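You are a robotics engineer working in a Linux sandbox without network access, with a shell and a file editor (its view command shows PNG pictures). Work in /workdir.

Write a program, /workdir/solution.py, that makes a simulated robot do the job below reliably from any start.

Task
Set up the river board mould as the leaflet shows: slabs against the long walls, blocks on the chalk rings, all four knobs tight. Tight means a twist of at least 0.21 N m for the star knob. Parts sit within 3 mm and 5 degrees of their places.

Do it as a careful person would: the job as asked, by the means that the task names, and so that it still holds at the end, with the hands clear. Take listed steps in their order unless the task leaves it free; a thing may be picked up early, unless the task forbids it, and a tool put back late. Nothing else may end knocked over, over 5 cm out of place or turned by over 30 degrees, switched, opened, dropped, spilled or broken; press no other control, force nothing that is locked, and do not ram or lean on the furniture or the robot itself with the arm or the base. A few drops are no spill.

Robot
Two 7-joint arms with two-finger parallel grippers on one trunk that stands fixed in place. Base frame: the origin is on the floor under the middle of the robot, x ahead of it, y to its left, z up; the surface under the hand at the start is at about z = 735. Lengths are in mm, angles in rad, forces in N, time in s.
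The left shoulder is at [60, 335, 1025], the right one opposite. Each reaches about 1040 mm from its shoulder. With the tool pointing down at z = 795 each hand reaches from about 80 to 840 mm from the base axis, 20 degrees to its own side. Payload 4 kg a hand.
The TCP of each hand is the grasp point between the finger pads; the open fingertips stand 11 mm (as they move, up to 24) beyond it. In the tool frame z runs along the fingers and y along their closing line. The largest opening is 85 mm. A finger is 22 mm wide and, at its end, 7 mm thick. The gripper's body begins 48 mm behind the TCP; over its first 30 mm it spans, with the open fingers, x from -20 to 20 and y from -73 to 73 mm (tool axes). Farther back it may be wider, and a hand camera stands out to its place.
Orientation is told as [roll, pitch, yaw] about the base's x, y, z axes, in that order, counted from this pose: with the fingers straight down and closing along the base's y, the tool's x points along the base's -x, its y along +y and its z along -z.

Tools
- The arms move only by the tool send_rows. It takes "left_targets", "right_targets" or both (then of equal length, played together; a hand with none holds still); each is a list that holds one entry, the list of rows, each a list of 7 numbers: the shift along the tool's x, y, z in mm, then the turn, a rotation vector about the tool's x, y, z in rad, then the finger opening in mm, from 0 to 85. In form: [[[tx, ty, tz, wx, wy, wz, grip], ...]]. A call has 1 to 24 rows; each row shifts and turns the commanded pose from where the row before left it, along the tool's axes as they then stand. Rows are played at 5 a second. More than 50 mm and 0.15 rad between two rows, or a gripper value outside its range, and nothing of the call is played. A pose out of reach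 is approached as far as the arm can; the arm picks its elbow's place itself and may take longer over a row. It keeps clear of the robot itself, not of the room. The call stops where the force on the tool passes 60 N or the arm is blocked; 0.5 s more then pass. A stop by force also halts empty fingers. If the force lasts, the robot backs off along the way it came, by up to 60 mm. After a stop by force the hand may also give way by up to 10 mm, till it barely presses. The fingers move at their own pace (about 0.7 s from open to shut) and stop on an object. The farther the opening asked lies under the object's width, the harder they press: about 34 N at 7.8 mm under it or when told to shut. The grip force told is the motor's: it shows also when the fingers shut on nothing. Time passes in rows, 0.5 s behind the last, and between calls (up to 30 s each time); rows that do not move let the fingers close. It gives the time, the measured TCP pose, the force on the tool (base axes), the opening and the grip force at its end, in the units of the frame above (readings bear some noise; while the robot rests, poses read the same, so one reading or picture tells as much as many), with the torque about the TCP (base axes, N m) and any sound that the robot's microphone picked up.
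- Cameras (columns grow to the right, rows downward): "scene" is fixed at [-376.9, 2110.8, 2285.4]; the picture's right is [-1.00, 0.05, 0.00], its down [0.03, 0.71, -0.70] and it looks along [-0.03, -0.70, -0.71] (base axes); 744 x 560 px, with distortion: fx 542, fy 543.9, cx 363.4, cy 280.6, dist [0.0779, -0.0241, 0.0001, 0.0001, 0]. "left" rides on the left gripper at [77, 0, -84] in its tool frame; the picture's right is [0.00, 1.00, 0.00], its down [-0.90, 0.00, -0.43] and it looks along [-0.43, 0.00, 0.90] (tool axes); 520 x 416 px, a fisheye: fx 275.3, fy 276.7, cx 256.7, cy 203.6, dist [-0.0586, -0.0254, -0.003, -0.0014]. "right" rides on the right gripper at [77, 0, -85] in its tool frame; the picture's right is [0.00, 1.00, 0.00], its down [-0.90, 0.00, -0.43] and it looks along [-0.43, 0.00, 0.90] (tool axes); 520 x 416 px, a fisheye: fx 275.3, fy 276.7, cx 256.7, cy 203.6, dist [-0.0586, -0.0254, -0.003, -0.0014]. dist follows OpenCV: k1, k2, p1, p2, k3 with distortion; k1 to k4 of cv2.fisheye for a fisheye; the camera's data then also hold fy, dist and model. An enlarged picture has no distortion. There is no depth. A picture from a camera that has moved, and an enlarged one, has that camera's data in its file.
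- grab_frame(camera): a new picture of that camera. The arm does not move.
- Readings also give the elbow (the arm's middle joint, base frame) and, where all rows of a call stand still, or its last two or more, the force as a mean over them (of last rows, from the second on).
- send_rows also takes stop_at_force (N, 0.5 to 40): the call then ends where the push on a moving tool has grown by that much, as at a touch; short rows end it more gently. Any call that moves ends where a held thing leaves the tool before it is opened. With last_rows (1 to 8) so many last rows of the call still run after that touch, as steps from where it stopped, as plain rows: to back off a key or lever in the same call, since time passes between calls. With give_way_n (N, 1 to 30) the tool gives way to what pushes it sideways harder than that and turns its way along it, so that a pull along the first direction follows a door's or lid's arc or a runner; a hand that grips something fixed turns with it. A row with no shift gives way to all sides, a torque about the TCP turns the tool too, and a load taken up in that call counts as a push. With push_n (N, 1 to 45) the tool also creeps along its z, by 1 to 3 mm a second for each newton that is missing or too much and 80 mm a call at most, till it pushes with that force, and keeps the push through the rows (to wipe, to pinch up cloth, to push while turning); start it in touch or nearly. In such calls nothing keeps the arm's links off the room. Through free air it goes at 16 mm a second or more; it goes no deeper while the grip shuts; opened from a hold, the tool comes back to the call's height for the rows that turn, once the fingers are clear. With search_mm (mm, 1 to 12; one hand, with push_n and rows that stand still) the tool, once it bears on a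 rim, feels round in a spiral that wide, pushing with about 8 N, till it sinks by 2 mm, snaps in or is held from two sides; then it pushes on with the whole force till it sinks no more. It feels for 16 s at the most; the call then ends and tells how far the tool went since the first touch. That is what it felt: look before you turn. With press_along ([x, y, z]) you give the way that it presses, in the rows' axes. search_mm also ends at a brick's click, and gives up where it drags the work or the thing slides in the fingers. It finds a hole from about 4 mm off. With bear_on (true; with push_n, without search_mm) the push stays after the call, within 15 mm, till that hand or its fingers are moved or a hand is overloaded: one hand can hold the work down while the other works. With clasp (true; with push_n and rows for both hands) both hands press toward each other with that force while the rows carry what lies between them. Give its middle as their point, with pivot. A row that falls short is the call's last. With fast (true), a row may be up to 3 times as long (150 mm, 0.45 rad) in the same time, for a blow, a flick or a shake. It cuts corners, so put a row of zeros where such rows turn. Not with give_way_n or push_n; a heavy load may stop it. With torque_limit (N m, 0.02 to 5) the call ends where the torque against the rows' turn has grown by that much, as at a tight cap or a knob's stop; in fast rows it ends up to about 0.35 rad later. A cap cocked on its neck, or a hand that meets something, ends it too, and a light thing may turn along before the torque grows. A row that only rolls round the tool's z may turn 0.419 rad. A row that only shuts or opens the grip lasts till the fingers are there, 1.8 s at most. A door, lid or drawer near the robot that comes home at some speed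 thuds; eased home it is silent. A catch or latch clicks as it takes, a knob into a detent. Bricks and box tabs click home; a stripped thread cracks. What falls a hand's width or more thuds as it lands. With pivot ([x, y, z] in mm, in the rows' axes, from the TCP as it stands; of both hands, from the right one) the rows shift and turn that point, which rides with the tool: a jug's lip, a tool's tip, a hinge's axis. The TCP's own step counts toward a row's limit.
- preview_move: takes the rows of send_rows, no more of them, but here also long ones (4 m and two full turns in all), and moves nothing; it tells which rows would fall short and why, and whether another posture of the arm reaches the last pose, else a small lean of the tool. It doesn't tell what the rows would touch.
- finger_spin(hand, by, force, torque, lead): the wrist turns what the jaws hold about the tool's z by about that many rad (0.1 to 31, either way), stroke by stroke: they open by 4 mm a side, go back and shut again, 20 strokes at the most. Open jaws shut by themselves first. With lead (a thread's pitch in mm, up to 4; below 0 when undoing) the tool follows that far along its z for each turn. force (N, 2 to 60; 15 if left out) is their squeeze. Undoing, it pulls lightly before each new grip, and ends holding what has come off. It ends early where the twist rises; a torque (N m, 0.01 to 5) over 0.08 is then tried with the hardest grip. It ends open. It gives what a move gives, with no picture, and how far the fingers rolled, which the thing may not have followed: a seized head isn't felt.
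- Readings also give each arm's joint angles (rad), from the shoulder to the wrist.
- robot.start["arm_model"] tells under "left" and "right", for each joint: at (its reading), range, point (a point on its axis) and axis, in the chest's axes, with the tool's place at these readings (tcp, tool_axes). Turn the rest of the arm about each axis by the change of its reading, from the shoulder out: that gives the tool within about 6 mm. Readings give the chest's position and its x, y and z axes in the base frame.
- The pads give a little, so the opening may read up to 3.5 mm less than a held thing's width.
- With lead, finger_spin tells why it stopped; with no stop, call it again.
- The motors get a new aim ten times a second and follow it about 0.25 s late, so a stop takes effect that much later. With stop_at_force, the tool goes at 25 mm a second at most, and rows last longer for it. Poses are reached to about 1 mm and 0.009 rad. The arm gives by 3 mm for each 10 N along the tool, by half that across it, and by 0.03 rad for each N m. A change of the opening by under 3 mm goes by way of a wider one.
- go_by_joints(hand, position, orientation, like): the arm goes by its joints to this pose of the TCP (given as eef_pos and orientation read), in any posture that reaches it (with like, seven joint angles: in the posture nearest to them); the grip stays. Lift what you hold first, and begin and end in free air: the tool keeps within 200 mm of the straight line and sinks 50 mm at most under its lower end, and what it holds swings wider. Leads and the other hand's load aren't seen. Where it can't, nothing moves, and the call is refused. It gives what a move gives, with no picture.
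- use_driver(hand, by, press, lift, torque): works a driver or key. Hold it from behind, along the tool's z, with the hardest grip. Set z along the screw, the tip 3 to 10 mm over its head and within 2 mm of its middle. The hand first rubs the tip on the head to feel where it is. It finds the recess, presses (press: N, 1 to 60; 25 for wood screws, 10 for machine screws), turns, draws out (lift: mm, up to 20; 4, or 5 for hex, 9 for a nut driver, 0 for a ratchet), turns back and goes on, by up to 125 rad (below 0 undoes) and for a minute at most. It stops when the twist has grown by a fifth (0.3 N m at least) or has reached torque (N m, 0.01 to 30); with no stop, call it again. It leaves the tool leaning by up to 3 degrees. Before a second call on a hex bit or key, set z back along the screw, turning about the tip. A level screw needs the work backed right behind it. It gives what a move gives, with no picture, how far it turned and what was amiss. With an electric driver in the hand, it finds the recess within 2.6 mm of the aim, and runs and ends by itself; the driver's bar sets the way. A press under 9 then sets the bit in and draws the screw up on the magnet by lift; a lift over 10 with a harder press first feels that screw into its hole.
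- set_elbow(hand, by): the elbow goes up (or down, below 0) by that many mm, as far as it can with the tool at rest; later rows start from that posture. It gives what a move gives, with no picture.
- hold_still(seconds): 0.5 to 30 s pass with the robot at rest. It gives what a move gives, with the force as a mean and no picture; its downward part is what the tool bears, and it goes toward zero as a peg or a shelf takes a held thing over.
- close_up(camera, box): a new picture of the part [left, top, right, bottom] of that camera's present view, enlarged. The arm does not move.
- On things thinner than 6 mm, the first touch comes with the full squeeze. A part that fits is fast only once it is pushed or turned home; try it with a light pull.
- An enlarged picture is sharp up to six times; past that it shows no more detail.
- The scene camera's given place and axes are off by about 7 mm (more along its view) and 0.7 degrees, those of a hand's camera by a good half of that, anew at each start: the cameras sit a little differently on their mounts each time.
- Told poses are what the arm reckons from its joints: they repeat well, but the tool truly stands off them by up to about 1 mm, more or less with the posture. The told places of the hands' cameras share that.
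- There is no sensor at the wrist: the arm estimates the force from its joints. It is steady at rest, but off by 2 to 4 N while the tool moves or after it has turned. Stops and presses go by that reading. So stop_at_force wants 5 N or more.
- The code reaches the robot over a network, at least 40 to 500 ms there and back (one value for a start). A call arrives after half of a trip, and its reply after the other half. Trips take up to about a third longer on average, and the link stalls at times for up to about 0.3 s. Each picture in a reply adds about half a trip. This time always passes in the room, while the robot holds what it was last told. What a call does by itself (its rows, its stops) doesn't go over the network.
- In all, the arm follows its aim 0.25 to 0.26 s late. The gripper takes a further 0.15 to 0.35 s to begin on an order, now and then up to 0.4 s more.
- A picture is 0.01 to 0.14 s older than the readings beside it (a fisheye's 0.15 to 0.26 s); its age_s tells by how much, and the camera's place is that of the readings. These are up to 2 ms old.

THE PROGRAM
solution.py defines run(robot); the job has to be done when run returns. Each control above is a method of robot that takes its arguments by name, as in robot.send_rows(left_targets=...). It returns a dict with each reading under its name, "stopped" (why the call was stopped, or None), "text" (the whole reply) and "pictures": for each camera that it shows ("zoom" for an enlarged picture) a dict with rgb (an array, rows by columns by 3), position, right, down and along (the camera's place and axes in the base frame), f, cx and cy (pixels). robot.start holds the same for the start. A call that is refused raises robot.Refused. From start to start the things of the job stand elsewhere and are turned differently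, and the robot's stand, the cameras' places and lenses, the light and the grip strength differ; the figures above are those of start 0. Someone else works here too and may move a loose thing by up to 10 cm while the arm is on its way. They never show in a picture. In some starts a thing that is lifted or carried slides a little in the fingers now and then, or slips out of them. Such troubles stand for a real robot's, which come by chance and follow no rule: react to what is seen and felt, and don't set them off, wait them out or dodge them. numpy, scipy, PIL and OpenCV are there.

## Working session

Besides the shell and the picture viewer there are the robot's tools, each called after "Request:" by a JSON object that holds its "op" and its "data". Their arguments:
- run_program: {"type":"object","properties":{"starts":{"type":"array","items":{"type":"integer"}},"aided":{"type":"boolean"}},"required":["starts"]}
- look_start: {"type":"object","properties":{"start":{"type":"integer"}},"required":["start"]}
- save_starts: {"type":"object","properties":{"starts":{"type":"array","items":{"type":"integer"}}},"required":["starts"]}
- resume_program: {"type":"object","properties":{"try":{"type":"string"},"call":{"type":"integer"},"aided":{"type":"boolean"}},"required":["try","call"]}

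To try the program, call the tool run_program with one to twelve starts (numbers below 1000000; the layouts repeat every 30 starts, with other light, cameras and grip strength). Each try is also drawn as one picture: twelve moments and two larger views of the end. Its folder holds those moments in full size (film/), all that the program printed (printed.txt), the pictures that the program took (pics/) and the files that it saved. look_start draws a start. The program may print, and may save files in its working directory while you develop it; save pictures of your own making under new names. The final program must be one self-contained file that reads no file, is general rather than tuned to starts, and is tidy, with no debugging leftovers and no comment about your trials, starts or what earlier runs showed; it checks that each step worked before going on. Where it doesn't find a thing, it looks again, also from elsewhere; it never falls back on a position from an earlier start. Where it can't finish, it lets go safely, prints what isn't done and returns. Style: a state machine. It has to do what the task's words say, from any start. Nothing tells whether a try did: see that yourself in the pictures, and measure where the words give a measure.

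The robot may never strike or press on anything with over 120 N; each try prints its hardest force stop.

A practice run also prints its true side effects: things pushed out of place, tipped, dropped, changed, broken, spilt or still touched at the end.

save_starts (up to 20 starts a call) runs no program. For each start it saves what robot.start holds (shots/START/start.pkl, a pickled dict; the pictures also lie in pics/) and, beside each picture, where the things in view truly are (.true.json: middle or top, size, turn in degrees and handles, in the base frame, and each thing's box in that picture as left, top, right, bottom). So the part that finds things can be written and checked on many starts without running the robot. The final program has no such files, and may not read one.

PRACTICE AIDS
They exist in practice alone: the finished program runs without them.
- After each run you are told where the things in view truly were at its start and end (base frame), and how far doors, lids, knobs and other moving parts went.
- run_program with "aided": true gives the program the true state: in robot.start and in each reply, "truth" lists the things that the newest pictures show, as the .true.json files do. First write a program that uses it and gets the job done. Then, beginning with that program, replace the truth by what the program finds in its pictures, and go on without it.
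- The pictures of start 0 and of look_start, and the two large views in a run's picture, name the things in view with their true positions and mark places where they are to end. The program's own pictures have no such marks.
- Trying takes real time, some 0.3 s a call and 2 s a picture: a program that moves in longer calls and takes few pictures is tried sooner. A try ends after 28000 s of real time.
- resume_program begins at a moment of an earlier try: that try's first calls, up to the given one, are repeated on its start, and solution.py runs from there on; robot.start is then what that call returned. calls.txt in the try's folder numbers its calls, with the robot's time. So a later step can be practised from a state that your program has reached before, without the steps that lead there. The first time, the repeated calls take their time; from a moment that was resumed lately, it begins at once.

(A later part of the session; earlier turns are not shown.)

```bash
cd /workdir && cat src/h_plan.py
```

```text
# ---------------------------------------------------------------- planning how a part is held and moved

SAFE_Z, NEAREST_X = 850.0, 260.0
SLAB_STANDOFF = 17.5
PAD_BITE, MOST_LEAN = 6.0, 60
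MEETING, HANDING_RUN_UP, HANDING_PLAY, HANDS_APART = (500.0, 0.0, 1010.0), 120.0, 24.0, 15.0
DRAG_GAP, DRAG_LAG, DRAG_DEPTH = 40.0, 1.5, 3.5


class Hold:
    """A way to hold a part that has rolled by some angle: this far from its middle, leaning about the line of closing.

    Where the lean is more than the hand can have over the board, the part is set down with a tilt that makes up for it.
    """

    def __init__(self, kind, roll, flip, offset, lean, depth):
        section = kind.cloud[np.abs(kind.cloud[:, 0] - offset) < 11] @ about(EX, roll)
        (_, low, bottom), (_, high, top) = section.min(0), section.max(0)
        self.roll, self.offset, self.lean, self.width, self.tilt = roll, offset, lean, high - low, max(0, lean - MOST_LEAN)
        corner = PAD_BITE * abs(math.cos(math.radians(lean))) + 11 * abs(math.sin(math.radians(lean)))
        height = max(top - depth + PAD_BITE, bottom + 2 + corner) * (1 if lean < 135 else -1)
        pinch = frame([offset, (low + high) / 2, height], about(EZ, flip) @ about(EY, lean) @ TOOL_DOWN)
        self.pose = frame(rot=about(EX, roll)) @ pinch @ frame((PAD_BITE - tip_reach(self.width)) * EZ)
        lean = min(abs(lean), 50)
        self.cost = 25 * (offset / kind.length) ** 2 + lean / 25 + (lean / 30) ** 2 + (self.tilt / 17) ** 2
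        self.cost += 0.5 * (depth < kind.depths[0])


@functools.cache
def holds(kind, roll=0):
    """The steep leans are for round parts that lie on their rim or upside down; those can also be held by their top end."""
    if kind.round:
        choices = [*itertools.product([0], (0, -5, 5), (-20, -10, 0, 10, 15, 20, 30), kind.depths),
                   *itertools.product([0], (0, -5, 5), (45, 60, 75, 90, 105), (kind.depths[0], kind.depths[0] - 7)),
                   (0, 0, 150, kind.depths[0])]
    else:
        offsets = np.linspace(-1, 1, 13) * min(kind.length / 2 - 10, 90)
        choices = itertools.product((0, 180), offsets, (-20, -10, 0, 10, 20, 30, 40), kind.depths[:1 if roll else 2])
    return [Hold(kind, roll, *choice) for choice in choices]


def carrying_height(kind):
    """How high a part's underside is carried, so that it clears the studs even after a slide and a swing."""
    return SAFE_Z + 8 + 0.16 * kind.length


def lifted(tool, kind, pose):
    """The tool's pose when it holds the part that was at this pose high enough to carry it."""
    return shifted(tool, max(0.0, carrying_height(kind) - carry(pose, kind.hull)[:, 2].min()) * EZ)


def with_tips_at(tool, gap, height):
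    """The tool's pose, raised if need be until no part of the gripper is under a height."""
    return shifted(tool, max(0.0, height - carry(tool, gripper_points(round(gap)))[:, 2].min()) * EZ)


def top_of(part):
    return carry(part.pose, part.kind.hull)[:, 2].max()


def cramp(play, wanted):
    """The cost of having fewer mm of play than wanted."""
    return 0.35 * max(0.0, wanted - play) ** 2 if play > 0 else math.inf


class Strokes:
    """The angles between which an arm can turn a knob that stands at a pose; it turns from high to low."""

    def __init__(self, arm, hold, pose):
        self.arm, self.hold = arm, hold
        angles = arm.middle_yaw(pose @ hold.pose) + np.arange(-150, 151, 10)
        easy = [(angle, arm.strain(self.tool(pose[:3, 3], angle)) < 1.6) for angle in angles]
        runs = [[angle for angle, _ in run] for able, run in itertools.groupby(easy, lambda entry: entry[1]) if able]
        self.low, *_, self.high = max(runs + [[0.0]], key=len) * 2
        self.cost = 400 / (self.high - self.low) if self.high - self.low >= 100 else math.inf

    def tool(self, place, angle):
        return frame(place, about(EZ, angle)) @ self.hold.pose


Drop = collections.namedtuple("Drop", "cost slot target tool opening strokes taking", defaults=[None] * 6)
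Plan = collections.namedtuple("Plan", "cost arm part hold held tool opening drop")
Drag = collections.namedtuple("Drag", "cost arm tools goal")
NO_DROP = Drop(math.inf)
by_cost = operator.attrgetter("cost")


def landing(slot, target):
    """Where a part is let go. A slab stays a finger's thickness off its wall."""
    return target @ frame(SLAB_STANDOFF * EY) if slot and slot.kind is SLAB else target


def backed_off(tool, distance=HANDING_RUN_UP):
    return tool @ frame(-distance * EZ)


@functools.cache
def meetings(kind, hold):
    """The upright holds that leave room for the hand with this one, each with the part's pose between the two hands."""
    giver = cKDTree(carry(hold.pose, gripper_points(round(hold.width + HANDING_PLAY))))
    found = []
    for taking in holds(kind):
        points = carry(taking.pose, gripper_points(round(taking.width + HANDING_PLAY))[::3])
        if (50 < abs(taking.offset - hold.offset) < 95 and 70 < angle_between(hold.pose[:3, 2], taking.pose[:3, 2]) < 125
                and giver.query(points, distance_upper_bound=HANDS_APART)[0].min() == math.inf):
            rot = swing(hold.pose[:3, 2] + taking.pose[:3, 2], -EZ)
            found.append((taking, frame(-rot @ (hold.pose + taking.pose)[:3, 3] / 2, rot)))
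    return found


def plan_handing(arm, kind, hold):
    """The cheapest way to offer a part that is held rolled over to the other hand, which takes it upright."""
    best = NO_DROP
    for (taking, between), yaw in itertools.product(meetings(kind, hold), range(0, 360, 20)):
        pose = frame(MEETING, about(EZ, yaw)) @ between
        hands = [(arm, pose @ hold.pose), (arm.other, pose @ taking.pose)]
        if taking.cost < best.cost and all(tool[1, 2] * hand.sign < -0.35 for hand, tool in hands):
            cost = taking.cost + sum(hand.reluctance(tool) + hand.strain(backed_off(tool)) for hand, tool in hands)
            best = min(best, Drop(cost, None, pose, hands[0][1], hold.width + HANDING_PLAY, taking=taking), key=by_cost)
    return best


def plan_drop(arm, kind, hold, goals, relief):
    """The cheapest way to put a part, held like this, at one of the goals (slot or None, pose)."""
    if hold.roll:
        return plan_handing(arm, kind, hold)
    options = []
    for slot, target in goals:
        target, strokes = landing(slot, target), None
        ways = spun(target, *kind.spins)
        if slot and (hold.lean > 30 + 10 * (not kind.round) or kind is KNOB and hold.offset):
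            continue
        if slot and kind is KNOB:
            strokes = Strokes(arm, hold, shifted(target, 35 * EZ))
            ways = [frame(target[:3, 3], about(EZ, strokes.high))]
        if hold.tilt:
            ways = [kind.lying(way[:3, :3] @ about(EY, -hold.tilt), target[:3, 3] - kind.height / 2 * EZ) for way in ways]
        for way in ways:
            tool = way @ hold.pose
            cost = strokes.cost if strokes else arm.reluctance(tool) + arm.strain(lifted(tool, kind, way))
            options.append(Drop(cost + 0.001 * size(arm.to_wrist(tool)), slot, target, tool, None, strokes))
    best = NO_DROP
    for option in sorted(options, key=by_cost):
        if option.cost >= best.cost:
            break
        room = relief.room(option.tool, hold.width)
        opening = hold.width + 2 * np.clip(room - 1, 2, 6)
        best = min(best, option._replace(cost=option.cost + cramp(room, 4), opening=opening), key=by_cost)
    return best


def plan_move(bench, arms, parts, goals, skews=(0,)):
    """The cheapest way for one of the arms to take one of the parts, all of a kind, to one of the goals, or None."""
    kind, emptied = parts[0].kind, bench.relief(*parts)
    around = functools.cache(bench.relief)
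    drops = functools.cache(lambda arm, hold: plan_drop(arm, kind, hold, goals, emptied))
    options = []
    grasps = [(part, hold) for part in parts for hold in holds(kind, part.roll)]
    for (part, hold), spin, skew in itertools.product(grasps, kind.spins, skews):
        tool = part.pose @ frame(rot=about(EZ, spin) @ about(EX, skew)) @ hold.pose
        if tool[2, 2] < -0.7 and not (kind.round and abs(tool[2, 1]) > 0.14):
            cost = hold.cost + (skew / (25 if kind.round else 6)) ** 2 + 8 * (1 + tool[2, 2]) + 20 * max(0.0, 0.52 - part.rating)
            cost += 0.8 * (kind is KNOB and spin % 60 > 0)
            held = inverse(hold.pose) @ frame(rot=about(EZ, -spin))
            for arm in arms:
                distance, angle = apart(arm.tool, tool)
                strain = arm.reluctance(tool) + arm.strain(lifted(tool, kind, part.pose))
                options.append(Plan(cost + strain + distance / 1000 + angle / 500, arm, part, hold, held, tool, None, None))
    best = Plan(math.inf, *[None] * 7)
    for option in sorted(options, key=by_cost):
        if option.cost >= best.cost:
            break
        drop = drops(option.arm, option.hold)
        if option.cost + drop.cost < best.cost:
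            width = option.hold.width
            play, spare = max((min(spare, around(option.part).room(option.tool, width + 2 * spare) + 0.5), spare)
                              for spare in (8, 6, 4, 3, 2, 1))
            option = option._replace(cost=option.cost + drop.cost + cramp(play, 5), opening=width + 2 * spare, drop=drop)
            best = min(best, option, key=by_cost)
    if best.part is None and len(skews) == 1:
        return plan_move(bench, arms, parts, goals, (-45, -20, 20, 45) if kind.round else (-10, -6, 6, 10))
    return best if best.part else None


def free_spots(bench, part, count=5):
    """Poses on the board where a part can stand with room for the fingers round it, handiest and roomiest first."""
    kind, relief = part.kind, bench.relief(part)
    grid = np.c_[np.mgrid[-1:1:41j, -1:1:15j].reshape(2, -1).T, np.zeros(41 * 15)]
    spots = []
    for x, y, yaw in itertools.product(range(-140, 141, 10), range(-340, 341, 10), (0,) if kind.round else (0, 90)):
        pose = bench.board @ frame([x, y, kind.height / 2], about(EZ, yaw))
        for margin, cost in ((24, 0), (13, 200)):
            footprint = grid * [kind.length / 2 + (margin if kind.round else 4), kind.width / 2 + margin, 0]
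            if relief.under(carry(pose, footprint), 3).max() < BOARD_Z + 1 < relief.under(carry(pose, 0.9 * kind.hull)).min() + 2:
                spots.append((cost + size(pose[:2, 3] - (450, 0)), pose))
                break
    chosen = []
    for _, pose in sorted(spots, key=lambda spot: spot[0]):
        if len(chosen) < count and all(apart(pose, other)[0] > 70 or apart(pose, other)[1] > 45 for other in chosen + bench.uneven):
            chosen.append(pose)
    return chosen


def plan_detour(bench, arms, part, goals):
    """A move of a part to a free spot from which it can go on to one of the goals, if there are any; or None."""
    if part.roll:
        return plan_move(bench, arms, [part], [])
    plans = []
    for spot in free_spots(bench, part):
        plan = plan_move(bench, arms, [part], [(None, spot)])
        if plan and goals:
            lying, part.pose = part.pose, spot
            onward = plan_move(bench, arms, [part], goals)
            part.pose = lying
            plan = onward and plan._replace(cost=plan.cost + onward.cost)
        if plan:
            plans.append(plan)
    return min(plans, key=by_cost, default=None)


def plan_next(bench, arms, parts):
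    """The best move for one of the parts: straight to a place in the mould or, where that is hard, to a free spot."""
    goals = bench.goals(parts[0].kind)
    upright = [part for part in parts if part.tilt < 30]
    direct = plan_move(bench, arms, upright, goals) if upright else None
    if direct and (direct.cost < 7.5 or direct.part.moved_aside):
        return direct
    plans = [plan_detour(bench, arms, part, goals) for part in parts]
    return min(filter(None, plans + [direct]), key=by_cost, default=None)


def plan_away(bench, arms, parts):
    """A move to a free spot for the first of these parts that can be moved; or None."""
    return next(filter(None, (plan_detour(bench, arms, part, []) for part in parts)), None)


def over_part(plan):
    """The tool's pose before a grasp: backed off upward, square to the line of closing."""
    way = unit(EZ - plan.tool[2, 1] * plan.tool[:3, 1])
    rise = with_tips_at(plan.tool, plan.opening, max(top_of(plan.part) + 15, 812))[2, 3] - plan.tool[2, 3]
    return shifted(plan.tool, way * rise / way[2])


def squared(pose, tool, held):
    """A part's pose once the pads have shut on it and turned it square to them, as it is meant to be held."""
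    actual = inverse(tool) @ pose
    swung = turn_of(actual[:3, :3] @ held[:3, :3].T)[1]
    return tool @ frame([actual[0, 3], held[1, 3], actual[2, 3]], turn(swung * EY) @ held[:3, :3])


def lies_in_mould(slab, target):
    """Whether a slab lies flat in the mould, from where it can be slid to its place."""
    x, y, z = carry(inverse(target), slab.place)
    return abs(x) < 5 and -2 < y < 30 and abs(z) < 3 and slab.tilt < 3 and apart(slab.pose, target)[1] < 12


def plan_drag(bench, arms, part, goals):
    """How to slide a flat part through some poses with the fingertips pressed on its top; or None."""
    relief, options = bench.relief(part), []
    top = frame(rot=about(EX, part.roll)) @ frame((part.kind.width if part.roll % 180 else part.kind.height) / 2 * EZ)
    for arm, yaw, aside, lean in itertools.product(arms, (90, 270), (-3, 3, -7, 7), (0, -12, 12, -24, 24)):
        reach = tip_reach(DRAG_GAP) + 11 * abs(math.tan(math.radians(lean)))
        touch = top @ frame(aside * EY, about(EZ, yaw) @ about(EY, lean) @ TOOL_DOWN) @ frame(-reach * EZ)
        tools = [pose @ touch for pose in [part.pose] + goals]
        cost = sum(map(arm.reluctance, tools + [shifted(tools[0], 70 * EZ)])) + abs(lean) / 20 + abs(aside) / 10
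        cost += sum(apart(arm.tool, tools[0])) / 300
        if cost < math.inf:
            options.append(Drag(cost + cramp(min(relief.room(tool, DRAG_GAP) for tool in tools), 3), arm, tools, goals[-1]))
    return min((option for option in options if option.cost < math.inf), key=by_cost, default=None)


def plan_slab_drag(bench, arms, slab):
    """The drag that brings a slab which lies in the mould against its wall; or None. It aims a little beyond."""
    for _, target in bench.goals(SLAB):
        if lies_in_mould(slab, target):
            beyond = DRAG_LAG * unit((target[:3, 3] - slab.place) * [1, 1, 0]) - target[:3, 1]
            drag = plan_drag(bench, arms, slab, [shifted(target, beyond)])
            return drag and drag._replace(goal=target)
    return None


def plan_freeing(bench, arms, part):
    """A drag, lengthwise and then sideways, that takes a flat part away from what hems it in; or None."""
    relief, lying = bench.relief(part), part.pose
    for along, aside in itertools.product((0, 60, -60, 120, -120, 190, -190), (17, -17, 35, -35, 0)):
        goals = [lying @ frame(about(EX, part.roll) @ shift) for shift in ([along, 0, 0], [along, aside, 0])]
        swept = np.vstack([carry(part_way(a, b, share), part.kind.cloud[::20])
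                           for a, b in zip([lying] + goals, goals) for share in (0.4, 0.7, 1.0)])
        if (relief.under(swept) < swept[:, 2].min() + 2).all() and swept[:, 0].min() > NEAREST_X:
            drag, part.pose = plan_drag(bench, arms, part, goals), goals[-1]
            onward = drag and plan_move(bench, arms, [part], bench.goals(part.kind))
            part.pose = lying
            if onward and onward.cost < (14 if part.roll else 8):
                return drag
    return None


def route(arm, goal, relief, lowest=SAFE_Z, load=np.zeros((0, 3))):
    """Waypoints that take the gripper, and the points of its load, over everything to a goal."""
    points = np.vstack([gripper_points(round(arm.gap))[::5], load])

    def over(pose, height):
        return shifted(pose, max(0.0, height - carry(pose, points)[:, 2].min()) * EZ)

    def faults(waypoints):
        poses = arm.path(waypoints, 46.0)[len(arm.path(waypoints[:1], 46.0)):len(arm.path(waypoints[:-1], 46.0))]
        touching = [(cloud[:, 2] < relief.under(cloud, 7) + 5).any() for cloud in (carry(pose, points) for pose in poses)]
        return sum(touching) + sum(arm.strain(pose) == math.inf for pose in poses)

    routes = []
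    for height in (lowest, lowest + 35, lowest + 70):
        up, down = over(arm.aim, height), over(goal, height)
        hubs = [frame([450, np.clip(pose[1, 3], -200, 200), max(up[2, 3], down[2, 3])], pose[:3, :3]) for pose in (up, down)]
        for waypoints in ([up, down, goal], [up, *hubs, down, goal]):
            routes.append((faults(waypoints), waypoints))
            if not routes[-1][0]:
                return waypoints
    return min(routes, key=lambda entry: entry[0])[1]
```

```bash
cd /workdir && cat src/g_bench.py
```

```text
# ---------------------------------------------------------------- what stands on the table

class Part:
    """One part of the kit, and how well the pictures bear it out. Its slot is None as long as it lies loose."""

    def __init__(self, kind, pose, rating=1.0):
        self.kind, self.pose, self.rating = kind, pose, rating
        self.slot, self.look, self.screwing, self.moved_aside, self.misses = None, None, None, False, 0

    @property
    def place(self):
        return self.pose[:3, 3]

    @property
    def tilt(self):
        return angle_between(self.pose[:3, 2], EZ)

    @property
    def roll(self):
        """By how many degrees, in quarter turns, a long part would have to turn about its length to be upright."""
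        return 0 if self.kind.round else round(math.atan2(-self.pose[2, 1], self.pose[2, 2]) / (math.pi / 2)) % 4 * 90

    @property
    def lies_flat(self):
        """Whether it is a long part that lies level on a broad side."""
        kind, level = self.kind, angle_between(self.pose[:3, :3] @ about(EX, self.roll)[:, 2], EZ) < 3
        return level and not kind.round and (kind.width < kind.height) == (self.roll % 180 > 0)

    def nearest_way(self, target):
        """The target, turned so that the part, which looks the same that way, need turn the least."""
        if self.kind.round:
            return frame(target[:3, 3], swing(self.pose[:3, 2], target[:3, 2]) @ self.pose[:3, :3])
        return max(spun(target, *self.kind.spins), key=lambda way: way[:3, 0] @ self.pose[:3, 0])

    def sits_at(self, target, leeway=0.0):
        """Whether the part is well within its tolerance. The margin for small parts shrinks with each miss."""
        distance, angle = apart(self.pose, self.nearest_way(target))
        return distance < leeway + (min(2.1, 1.6 + 0.25 * self.misses) if self.kind.round else 2.5) and angle < 4.0


class Relief:
    """The height of all that stands on the table, on a millimetre grid, also widened by 1 to 7 mm."""

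    CORNER, SHAPE = np.array([50, -850]), (1100, 1700)

    def __init__(self, patches, clouds):
        heights = np.full(self.SHAPE, TABLE_Z * 10, np.uint16)
        for outline in sorted(patches, key=lambda outline: outline[0, 2]):
            cv2.fillConvexPoly(heights, np.int32(np.round(outline[:, :2] - self.CORNER)[:, ::-1]), int(outline[0, 2] * 10))
        for cloud in clouds:
            np.maximum.at(heights, self.cells(cloud), np.uint16(cloud[:, 2] * 10))
        self.widened = [cv2.morphologyEx(heights, cv2.MORPH_CLOSE, np.ones((3, 3), np.uint8))]
        for margin in range(7):
            shape = cv2.MORPH_RECT if margin % 2 else cv2.MORPH_CROSS
            self.widened.append(cv2.dilate(self.widened[-1], cv2.getStructuringElement(shape, (3, 3))))

    def cells(self, points):
        return tuple(np.clip(np.round(points[:, :2] - self.CORNER).astype(int), 0, np.subtract(self.SHAPE, 1)).T)

    def under(self, points, margin=0):
        return self.widened[margin][self.cells(points)] / 10

    def room(self, tool, gap):
        """How many mm the gripper could be off to a side at this pose before it meets something; -1 if it does."""
        points = carry(tool, gripper_points(round(gap)))
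        points = points[points[:, 2] - 0.8 < self.under(points, 7)]
        for margin in range(8):
            if (points[:, 2] - 0.8 < self.under(points, margin)).any():
                return margin - 1
        return 7


class Bench:
    """The plate, the board under it, the parts, and the other things that the hands must keep clear of."""

    def __init__(self, plate):
        self.plate, self.board, self.parts, self.clutter, self.uneven = plate, None, [], [], []

    def loose(self, kind=None):
        return [part for part in self.parts if kind in (None, part.kind) and part.slot is None]

    def seated(self, kind=None):
        return [part for part in self.parts if kind in (None, part.kind) and part.slot]

    def on_plate(self, part):
        return self.floors(part.place[None])[0] > BOARD_Z + 5

    def hemming(self, part):
        """The loose parts close beside a part, nearest first."""
        surface = cKDTree(carry(part.pose, part.kind.cloud[::10]))
        gaps = {other: surface.query(carry(other.pose, other.kind.cloud[::10]))[0].min()
                for other in self.loose() if other is not part}
        return [other for other in sorted(gaps, key=lambda other: (other.moved_aside, gaps[other])) if gaps[other] < 25]

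    def open_slots(self):
        filled = [part.slot for part in self.parts]
        return [slot for slot in LEAFLET if slot not in filled]

    def guides(self, kind):
        """The parts in the mould that set the place of a part of this kind."""
        return self.seated({SHORT_WALL: LONG_WALL, SLAB: LONG_WALL, BLOCK: SLAB}[kind]) if kind in (SHORT_WALL, SLAB, BLOCK) else []

    def target(self, slot):
        """The pose for a slot, as the plate and the parts in the mould stand now."""
        pose, guides = self.plate @ slot.pose, self.guides(slot.kind)

        def nearest(part, *points):
            return min(carry(part.pose, points), key=lambda point: size(point - pose[:3, 3]))

        if slot.kind is BLOCK and guides:
            slab = min(guides, key=lambda part: size(part.place - pose[:3, 3]))
            pose[:2, 3] += 0.6 * (nearest(slab, (STUD_Y, RING_Y, 0), (-STUD_Y, RING_Y, 0)) - pose[:3, 3])[:2]
        if slot.kind is SHORT_WALL and len(guides) == 2:
            a, b = (nearest(wall, (GROOVE_Y, 0, 0), (-GROOVE_Y, 0, 0)) for wall in guides)
            pose = frame([*(a + b)[:2] / 2, pose[2, 3]], about(EZ, wrapped(heading(a - b), 180)))
        return pose

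    def goals(self, kind):
        return [(slot, self.target(slot)) for slot in self.open_slots() if slot.kind is kind]

    def blockers(self, *without):
        return [placed([part.kind.box], part.pose)[0] for part in self.parts if part not in without]

    def relief(self, *without):
        patches = [outline_at(self.plate, PLATE_OUTLINE), outline_at(self.board, BOARD_OUTLINE)]
        patches += [outline_at(self.plate, circle(3, x, y, 8), STUD_HEIGHT) for x, y in STUDS]
        patches += [outline_at(self.plate, rectangle(112 + 0.5 * z, 450, -230, 190), z - 24) for z in range(0, 300, 10)]
        return Relief(patches + self.clutter, [carry(part.pose, part.kind.cloud) for part in self.parts if part not in without])

    def move_plate(self, pose):
        for part in self.parts:
            if part.slot:
                part.pose = pose @ inverse(self.plate) @ part.pose
        self.plate = pose

    def mould_edges(self):
        return np.vstack([plate_edges()] + [moved_edges(wall.kind.body, inverse(self.plate) @ wall.pose, 0.3)
                                            for wall in self.seated(LONG_WALL)])

    def measure_plate(self, views):
        """Fit the plate, with the walls that are on it, anew. False if it is not where it was."""
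        near, far = (fit_pose(self.mould_edges(), self.plate, views, reaches, level_play(play), self.blockers())
                     for play, reaches in ((1.5, (2.0, 1.5, 1.0)), (8.0, (8, 6, 4, 2.5, 1.5, 1.0))))
        pose, quality = far if far[1] > near[1] + 0.05 else near
        if quality > 0.35:
            self.move_plate(pose)
        return quality > 0.35

    def find_plate_again(self, views):
        """Look for the plate, with all that is on it, where it covers the board. False if it was not found."""
        chart = Chart(views, self.plate[:2, 3] - 330, self.plate[:2, 3] + 330, 5.0)
        yaw, starts = heading(self.plate[:3, 0]), [self.plate]
        for _, xy, along in chart.patches(1 - chart.share(is_pine, PLATE_Z), *np.ptp(PLATE_OUTLINE, axis=0), 0.1, 18)[:3]:
            middle = frame([*xy, PLATE_Z], about(EZ, yaw + wrapped(along - yaw, 180)))
            starts += [middle @ frame(shift - PLATE_MIDDLE) for shift in itertools.product((-12, 0, 12), (-30, -15, 0, 15, 30), [0])]
        pose, quality = slide_onto(self.mould_edges(), starts, views, 12)
        if quality > 0.35:
            self.move_plate(pose)
        return quality > 0.35 and self.measure_plate(views)

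    def refresh(self, part, views):
        """Fit a part anew that lies in the mould and has hardly moved. False if it does not show there."""
        pose, quality = fit_pose(part.kind.seated_edges, part.pose, views, (2.5, 1.5, 1.0), level_play(1.5), self.blockers(part))
        if quality > 0.35:
            part.pose = pose
        return quality > 0.35

    def fit_gripped(self, part, tool, view):
        """Fit a part on which the pads have just shut, and keep how its edges show, to tell later if it has slid."""
        blockers, part.look = self.blockers(part), None
        prior = stiffness([1 if part.kind.round else 0.3, 2, 0.1], [1, 0.1, 8 if part.kind is KNOB else 1.5], tool[:3, :3])
        pose, rating = best_fit(part.kind, [part.pose], [view], blockers, prior, 3.0, known=0.9)
        if rating > 0.5:
            part.pose, part.look = pose, edges_as_seen(part.kind.edges, pose, view, blockers)
            part.look[:, 17] *= 1 + 3 * (part.look[:, 3:6] @ pose[:3, :3].T @ tool[:3, 1]) ** 2

    def fit_held(self, part, tool, view):
        """Fit a part between the pads. They can let it slide, and swing about their line. True if it has."""
        blockers, axes = self.blockers(part), tool[:3, :3]
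        firm, loose = stiffness([0.4, 1, 0.15], [0.5, 0.15, 0.7], axes), stiffness([3, 1, 5], [0.5, 8, 0.7], axes)
        steady = best_fit(part.kind, [part.pose], [view], blockers, firm, 2.5, part.look, 0.9)
        starts = [tool @ frame([0, 0, drop], about(EY, swung)) @ inverse(tool) @ part.pose
                  for drop, swung in itertools.product((0, 5, 11), (0, -6, 6, -14, 14))]
        slid = best_fit(part.kind, starts, [view], blockers, loose, 4.0, part.look, 0.9)
        seen_shift = size(np.cross(slid[0][:3, 3] - steady[0][:3, 3], unit(part.place - view.eye)))
        swung = apart(steady[0], slid[0])[1] > (5 if part.kind.round else 1.5)
        clearly = slid[1] > steady[1] + 0.08 and (seen_shift > 1.2 or swung)
        part.pose, part.rating = slid if clearly else steady
        return clearly or part.rating < 0.5

    def map_surroundings(self, views):
        """Find the board, and the large blue things beside it: cloths, one of them in a tub."""
        chart = Chart(views, self.plate[:2, 3] - (330, 700), self.plate[:2, 3] + (330, 700), 5.0)
        boards = chart.patches(chart.share(is_pine, BOARD_Z), *np.ptp(BOARD_OUTLINE, axis=0), 0.2, 18)
        if not boards:
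            raise Setback("the board was not found")
        _, xy, yaw = boards[0]
        self.board = slide_onto(rim(BOARD_OUTLINE, 0, 1, 10), [frame([*xy, BOARD_Z], about(EZ, yaw))], views, 8)[0]
        self.clutter = []
        for pose, length, width in regions(chart, chart.coloured(is_blue, CLOTH_Z), 5000):
            starts = [frame([*(pose[:2, 3] + shift), TUB_Z], about(EZ, heading(self.board[:3, 0]) + yaw))
                      for shift in itertools.product(range(-44, 45, 22), repeat=2) for yaw in (0, 90)]
            tub, quality = slide_onto(tub_edges(), starts, best_views(views, shifted(pose, TUB_Z * EZ)[:3, 3] * [1, 0.8, 1], 4), 14)
            self.clutter.append(outline_at(tub, tub_outline(TUB_LENGTH + 2, TUB_WIDTH + 2), 2) if quality > 0.42 else
                                outline_at(pose, rectangle(-length / 2, length / 2, -width / 2, width / 2), CLOTH_Z))

    def floors(self, points, *without):
        """The height of what lies under each of the points: the table, the board, the plate or a slab in the mould."""
        heights = np.full(len(points), TABLE_Z)
        slabs = [(rectangle(-100, 100, SLAB_BACK, 16), slab.pose @ frame(SLAB.height / 2 * EZ))
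                 for slab in self.seated(SLAB) if slab not in without]
        for outline, top in [(BOARD_OUTLINE, self.board), (PLATE_OUTLINE, self.plate)] + slabs:
            local = carry(inverse(top), points)[:, :2]
            heights[((local > outline.min(0) + 1) & (local < outline.max(0) - 1)).all(1)] = top[2, 3]
        return heights

    def is_open(self, place):
        """Whether a place is over the table, and neither in the clutter nor on the leaflet."""
        x, y, _ = carry(inverse(self.plate), place)
        if x > 112 and -230 < y < 190 or place[2] > PLATE_Z + 80 or place[0] < self.board[0, 3] - TO_TABLE_EDGE:
            return False
        return all(cv2.pointPolygonTest(np.float32(outline[:, :2]), tuple(place[:2]), True) < -10 for outline in self.clutter)

    def is_free(self, kind, pose, *without, sunk=4.0):
        """Whether a part could lie here without reaching into the board or into another part."""
        points = carry(pose, kind.cloud[::len(kind.cloud) // 300] * 0.8)
        return self.is_open(pose[:3, 3]) and (points[:, 2] + sunk < self.floors(points, *without)).mean() < 0.02 and all(
            (np.abs(carry(inverse(middle), points)) < half).all(1).mean() < 0.15 for middle, half in self.blockers(*without))

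    def lying(self, kind, turns, near, *without):
        """The poses in which a part, turned in these ways, rests on a floor under a pose; at a step there are two."""
        floors = np.unique(self.floors(carry(frame(near[:3, 3]), 5 * LATTICE), *without))
        return [kind.lying(rot, np.r_[near[:2, 3], floor]) for rot in turns for floor in floors]

    def locate(self, kind, guess, views, *without, tumbled=False):
        """Fit a part near a guess: standing upright, unless it fits clearly better lying another way or leaning."""
        blockers = self.blockers(*without) + [box_between([*BOARD_OUTLINE[0], -20], [*BOARD_OUTLINE[2], -1], self.board)]
        upright = self.lying(kind, [about(EZ, heading(guess[:3, 0]) + spin) for spin in first_spins(kind)], guess, *without)
        if kind.round:
            return self.locate_round(kind, guess, upright, views, blockers, without)

        def explains(rest, free):
            alike = angle_between(free[0][:3, 2], rest[0][:3, 2]) < 3.5 and abs((free[0] - rest[0])[2, 3]) < 7
            return rest[1] > free[1] - (0.25 if alike else 0.1) and self.is_free(kind, rest[0], *without)

        best = best_fit(kind, upright, views, blockers, RESTING)
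        free = (fit_tumbled(kind, guess, views, blockers) if tumbled else
                best_fit(kind, spun(guess, *first_spins(kind)), views, blockers, LEANING))
        if not explains(best, free):
            best = best_fit(kind, self.lying(kind, [kind.settled(free[0][:3, :3])], free[0], *without), views, blockers, RESTING)
        pose, rating = best if explains(best, free) else free
        if kind is not SLAB and pose[2, 2] < -0.1:
            pose = pose @ frame(rot=about(EY, 180))
        return grooves_sorted(kind, pose, views), rating

    def locate_round(self, kind, guess, upright, views, blockers, without):
        def tipped(tilt, prior):
            """The guess for a knob marks its star, which lies off its middle."""
            poses = self.lying(kind, tipped_turns(kind, tilt, guess), guess, *without)
            starts = [shifted(pose, (-3, -3, 0) * pose[:3, 2]) if kind is KNOB else pose for pose in poses]
            return fit_round(kind, starts + [guess] * (prior is LEANING), views, blockers, prior)

        standing = fit_round(kind, upright, views, blockers, RESTING)
        others = [tipped(tilt, RESTING) for tilt in kind.rests[1:] if standing[1] < 0.6 or tilt == 180]
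        best = max([standing] + others, key=lambda fit: fit[1] + 0.05 * (fit is standing))
        if not 0.2 < best[1] < 0.55:
            return best
        free = tipped(40, LEANING)
        leans = angle_between(free[0][:3, 2], kind.settled(free[0][:3, :3])[:, 2]) > 12
        return free if leans and free[1] > max(best[1] + 0.05, 0.48) else best

    def find(self, kind, chart, thorough=True):
        """Add the parts of a kind that are missing, as far as the chart's views show them."""
        def fits(places, **options):
            return [self.locate(kind, guess, best_views(chart.views, guess[:3, 3], 4), **options) for guess in places]

        found = fits(spaced([guess for guess in guesses(kind, chart) if self.is_free(kind, guess, sunk=10)])[:self.missing(kind) + 5])
        self.accept(kind, found, 0.4 if kind.round else 0.62)
        if thorough and self.missing(kind) and not kind.round:
            places = spaced([guess for guess in tumbled_guesses(kind, chart, self.parts) if self.is_open(guess[:3, 3])])
            self.accept(kind, found + fits(places[:3], tumbled=True), 0.4)

    def accept(self, kind, fits, least):
        for pose, rating in sorted(fits, key=lambda fit: -fit[1]):
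            doubt = 0.08 * (kind is KNOB and pose[2, 2] < 0.9)
            if self.missing(kind) and rating > least + doubt and self.is_free(kind, pose, sunk=8):
                self.parts.append(Part(kind, pose, rating))

    def missing(self, kind):
        """How many more parts of a kind to look for. Shadows can pass for knobs, so doubtful ones don't count."""
        return KIT[kind] - sum(part.kind is kind and (kind is not KNOB or part.rating > 0.52) for part in self.parts)


def outline_at(pose, outline, z=0.0):
    return np.c_[carry(pose, np.c_[outline, np.zeros(len(outline))])[:, :2], np.full(len(outline), pose[2, 3] + z)]


def moved_edges(edges, pose, weight):
    turned = (edges[:, :15].reshape(-1, 5, 3) @ pose[:3, :3].T).reshape(-1, 15)
    return np.hstack([turned[:, :3] + pose[:3, 3], turned[:, 3:], edges[:, 15:] * [1, 1, weight, 1]])
```

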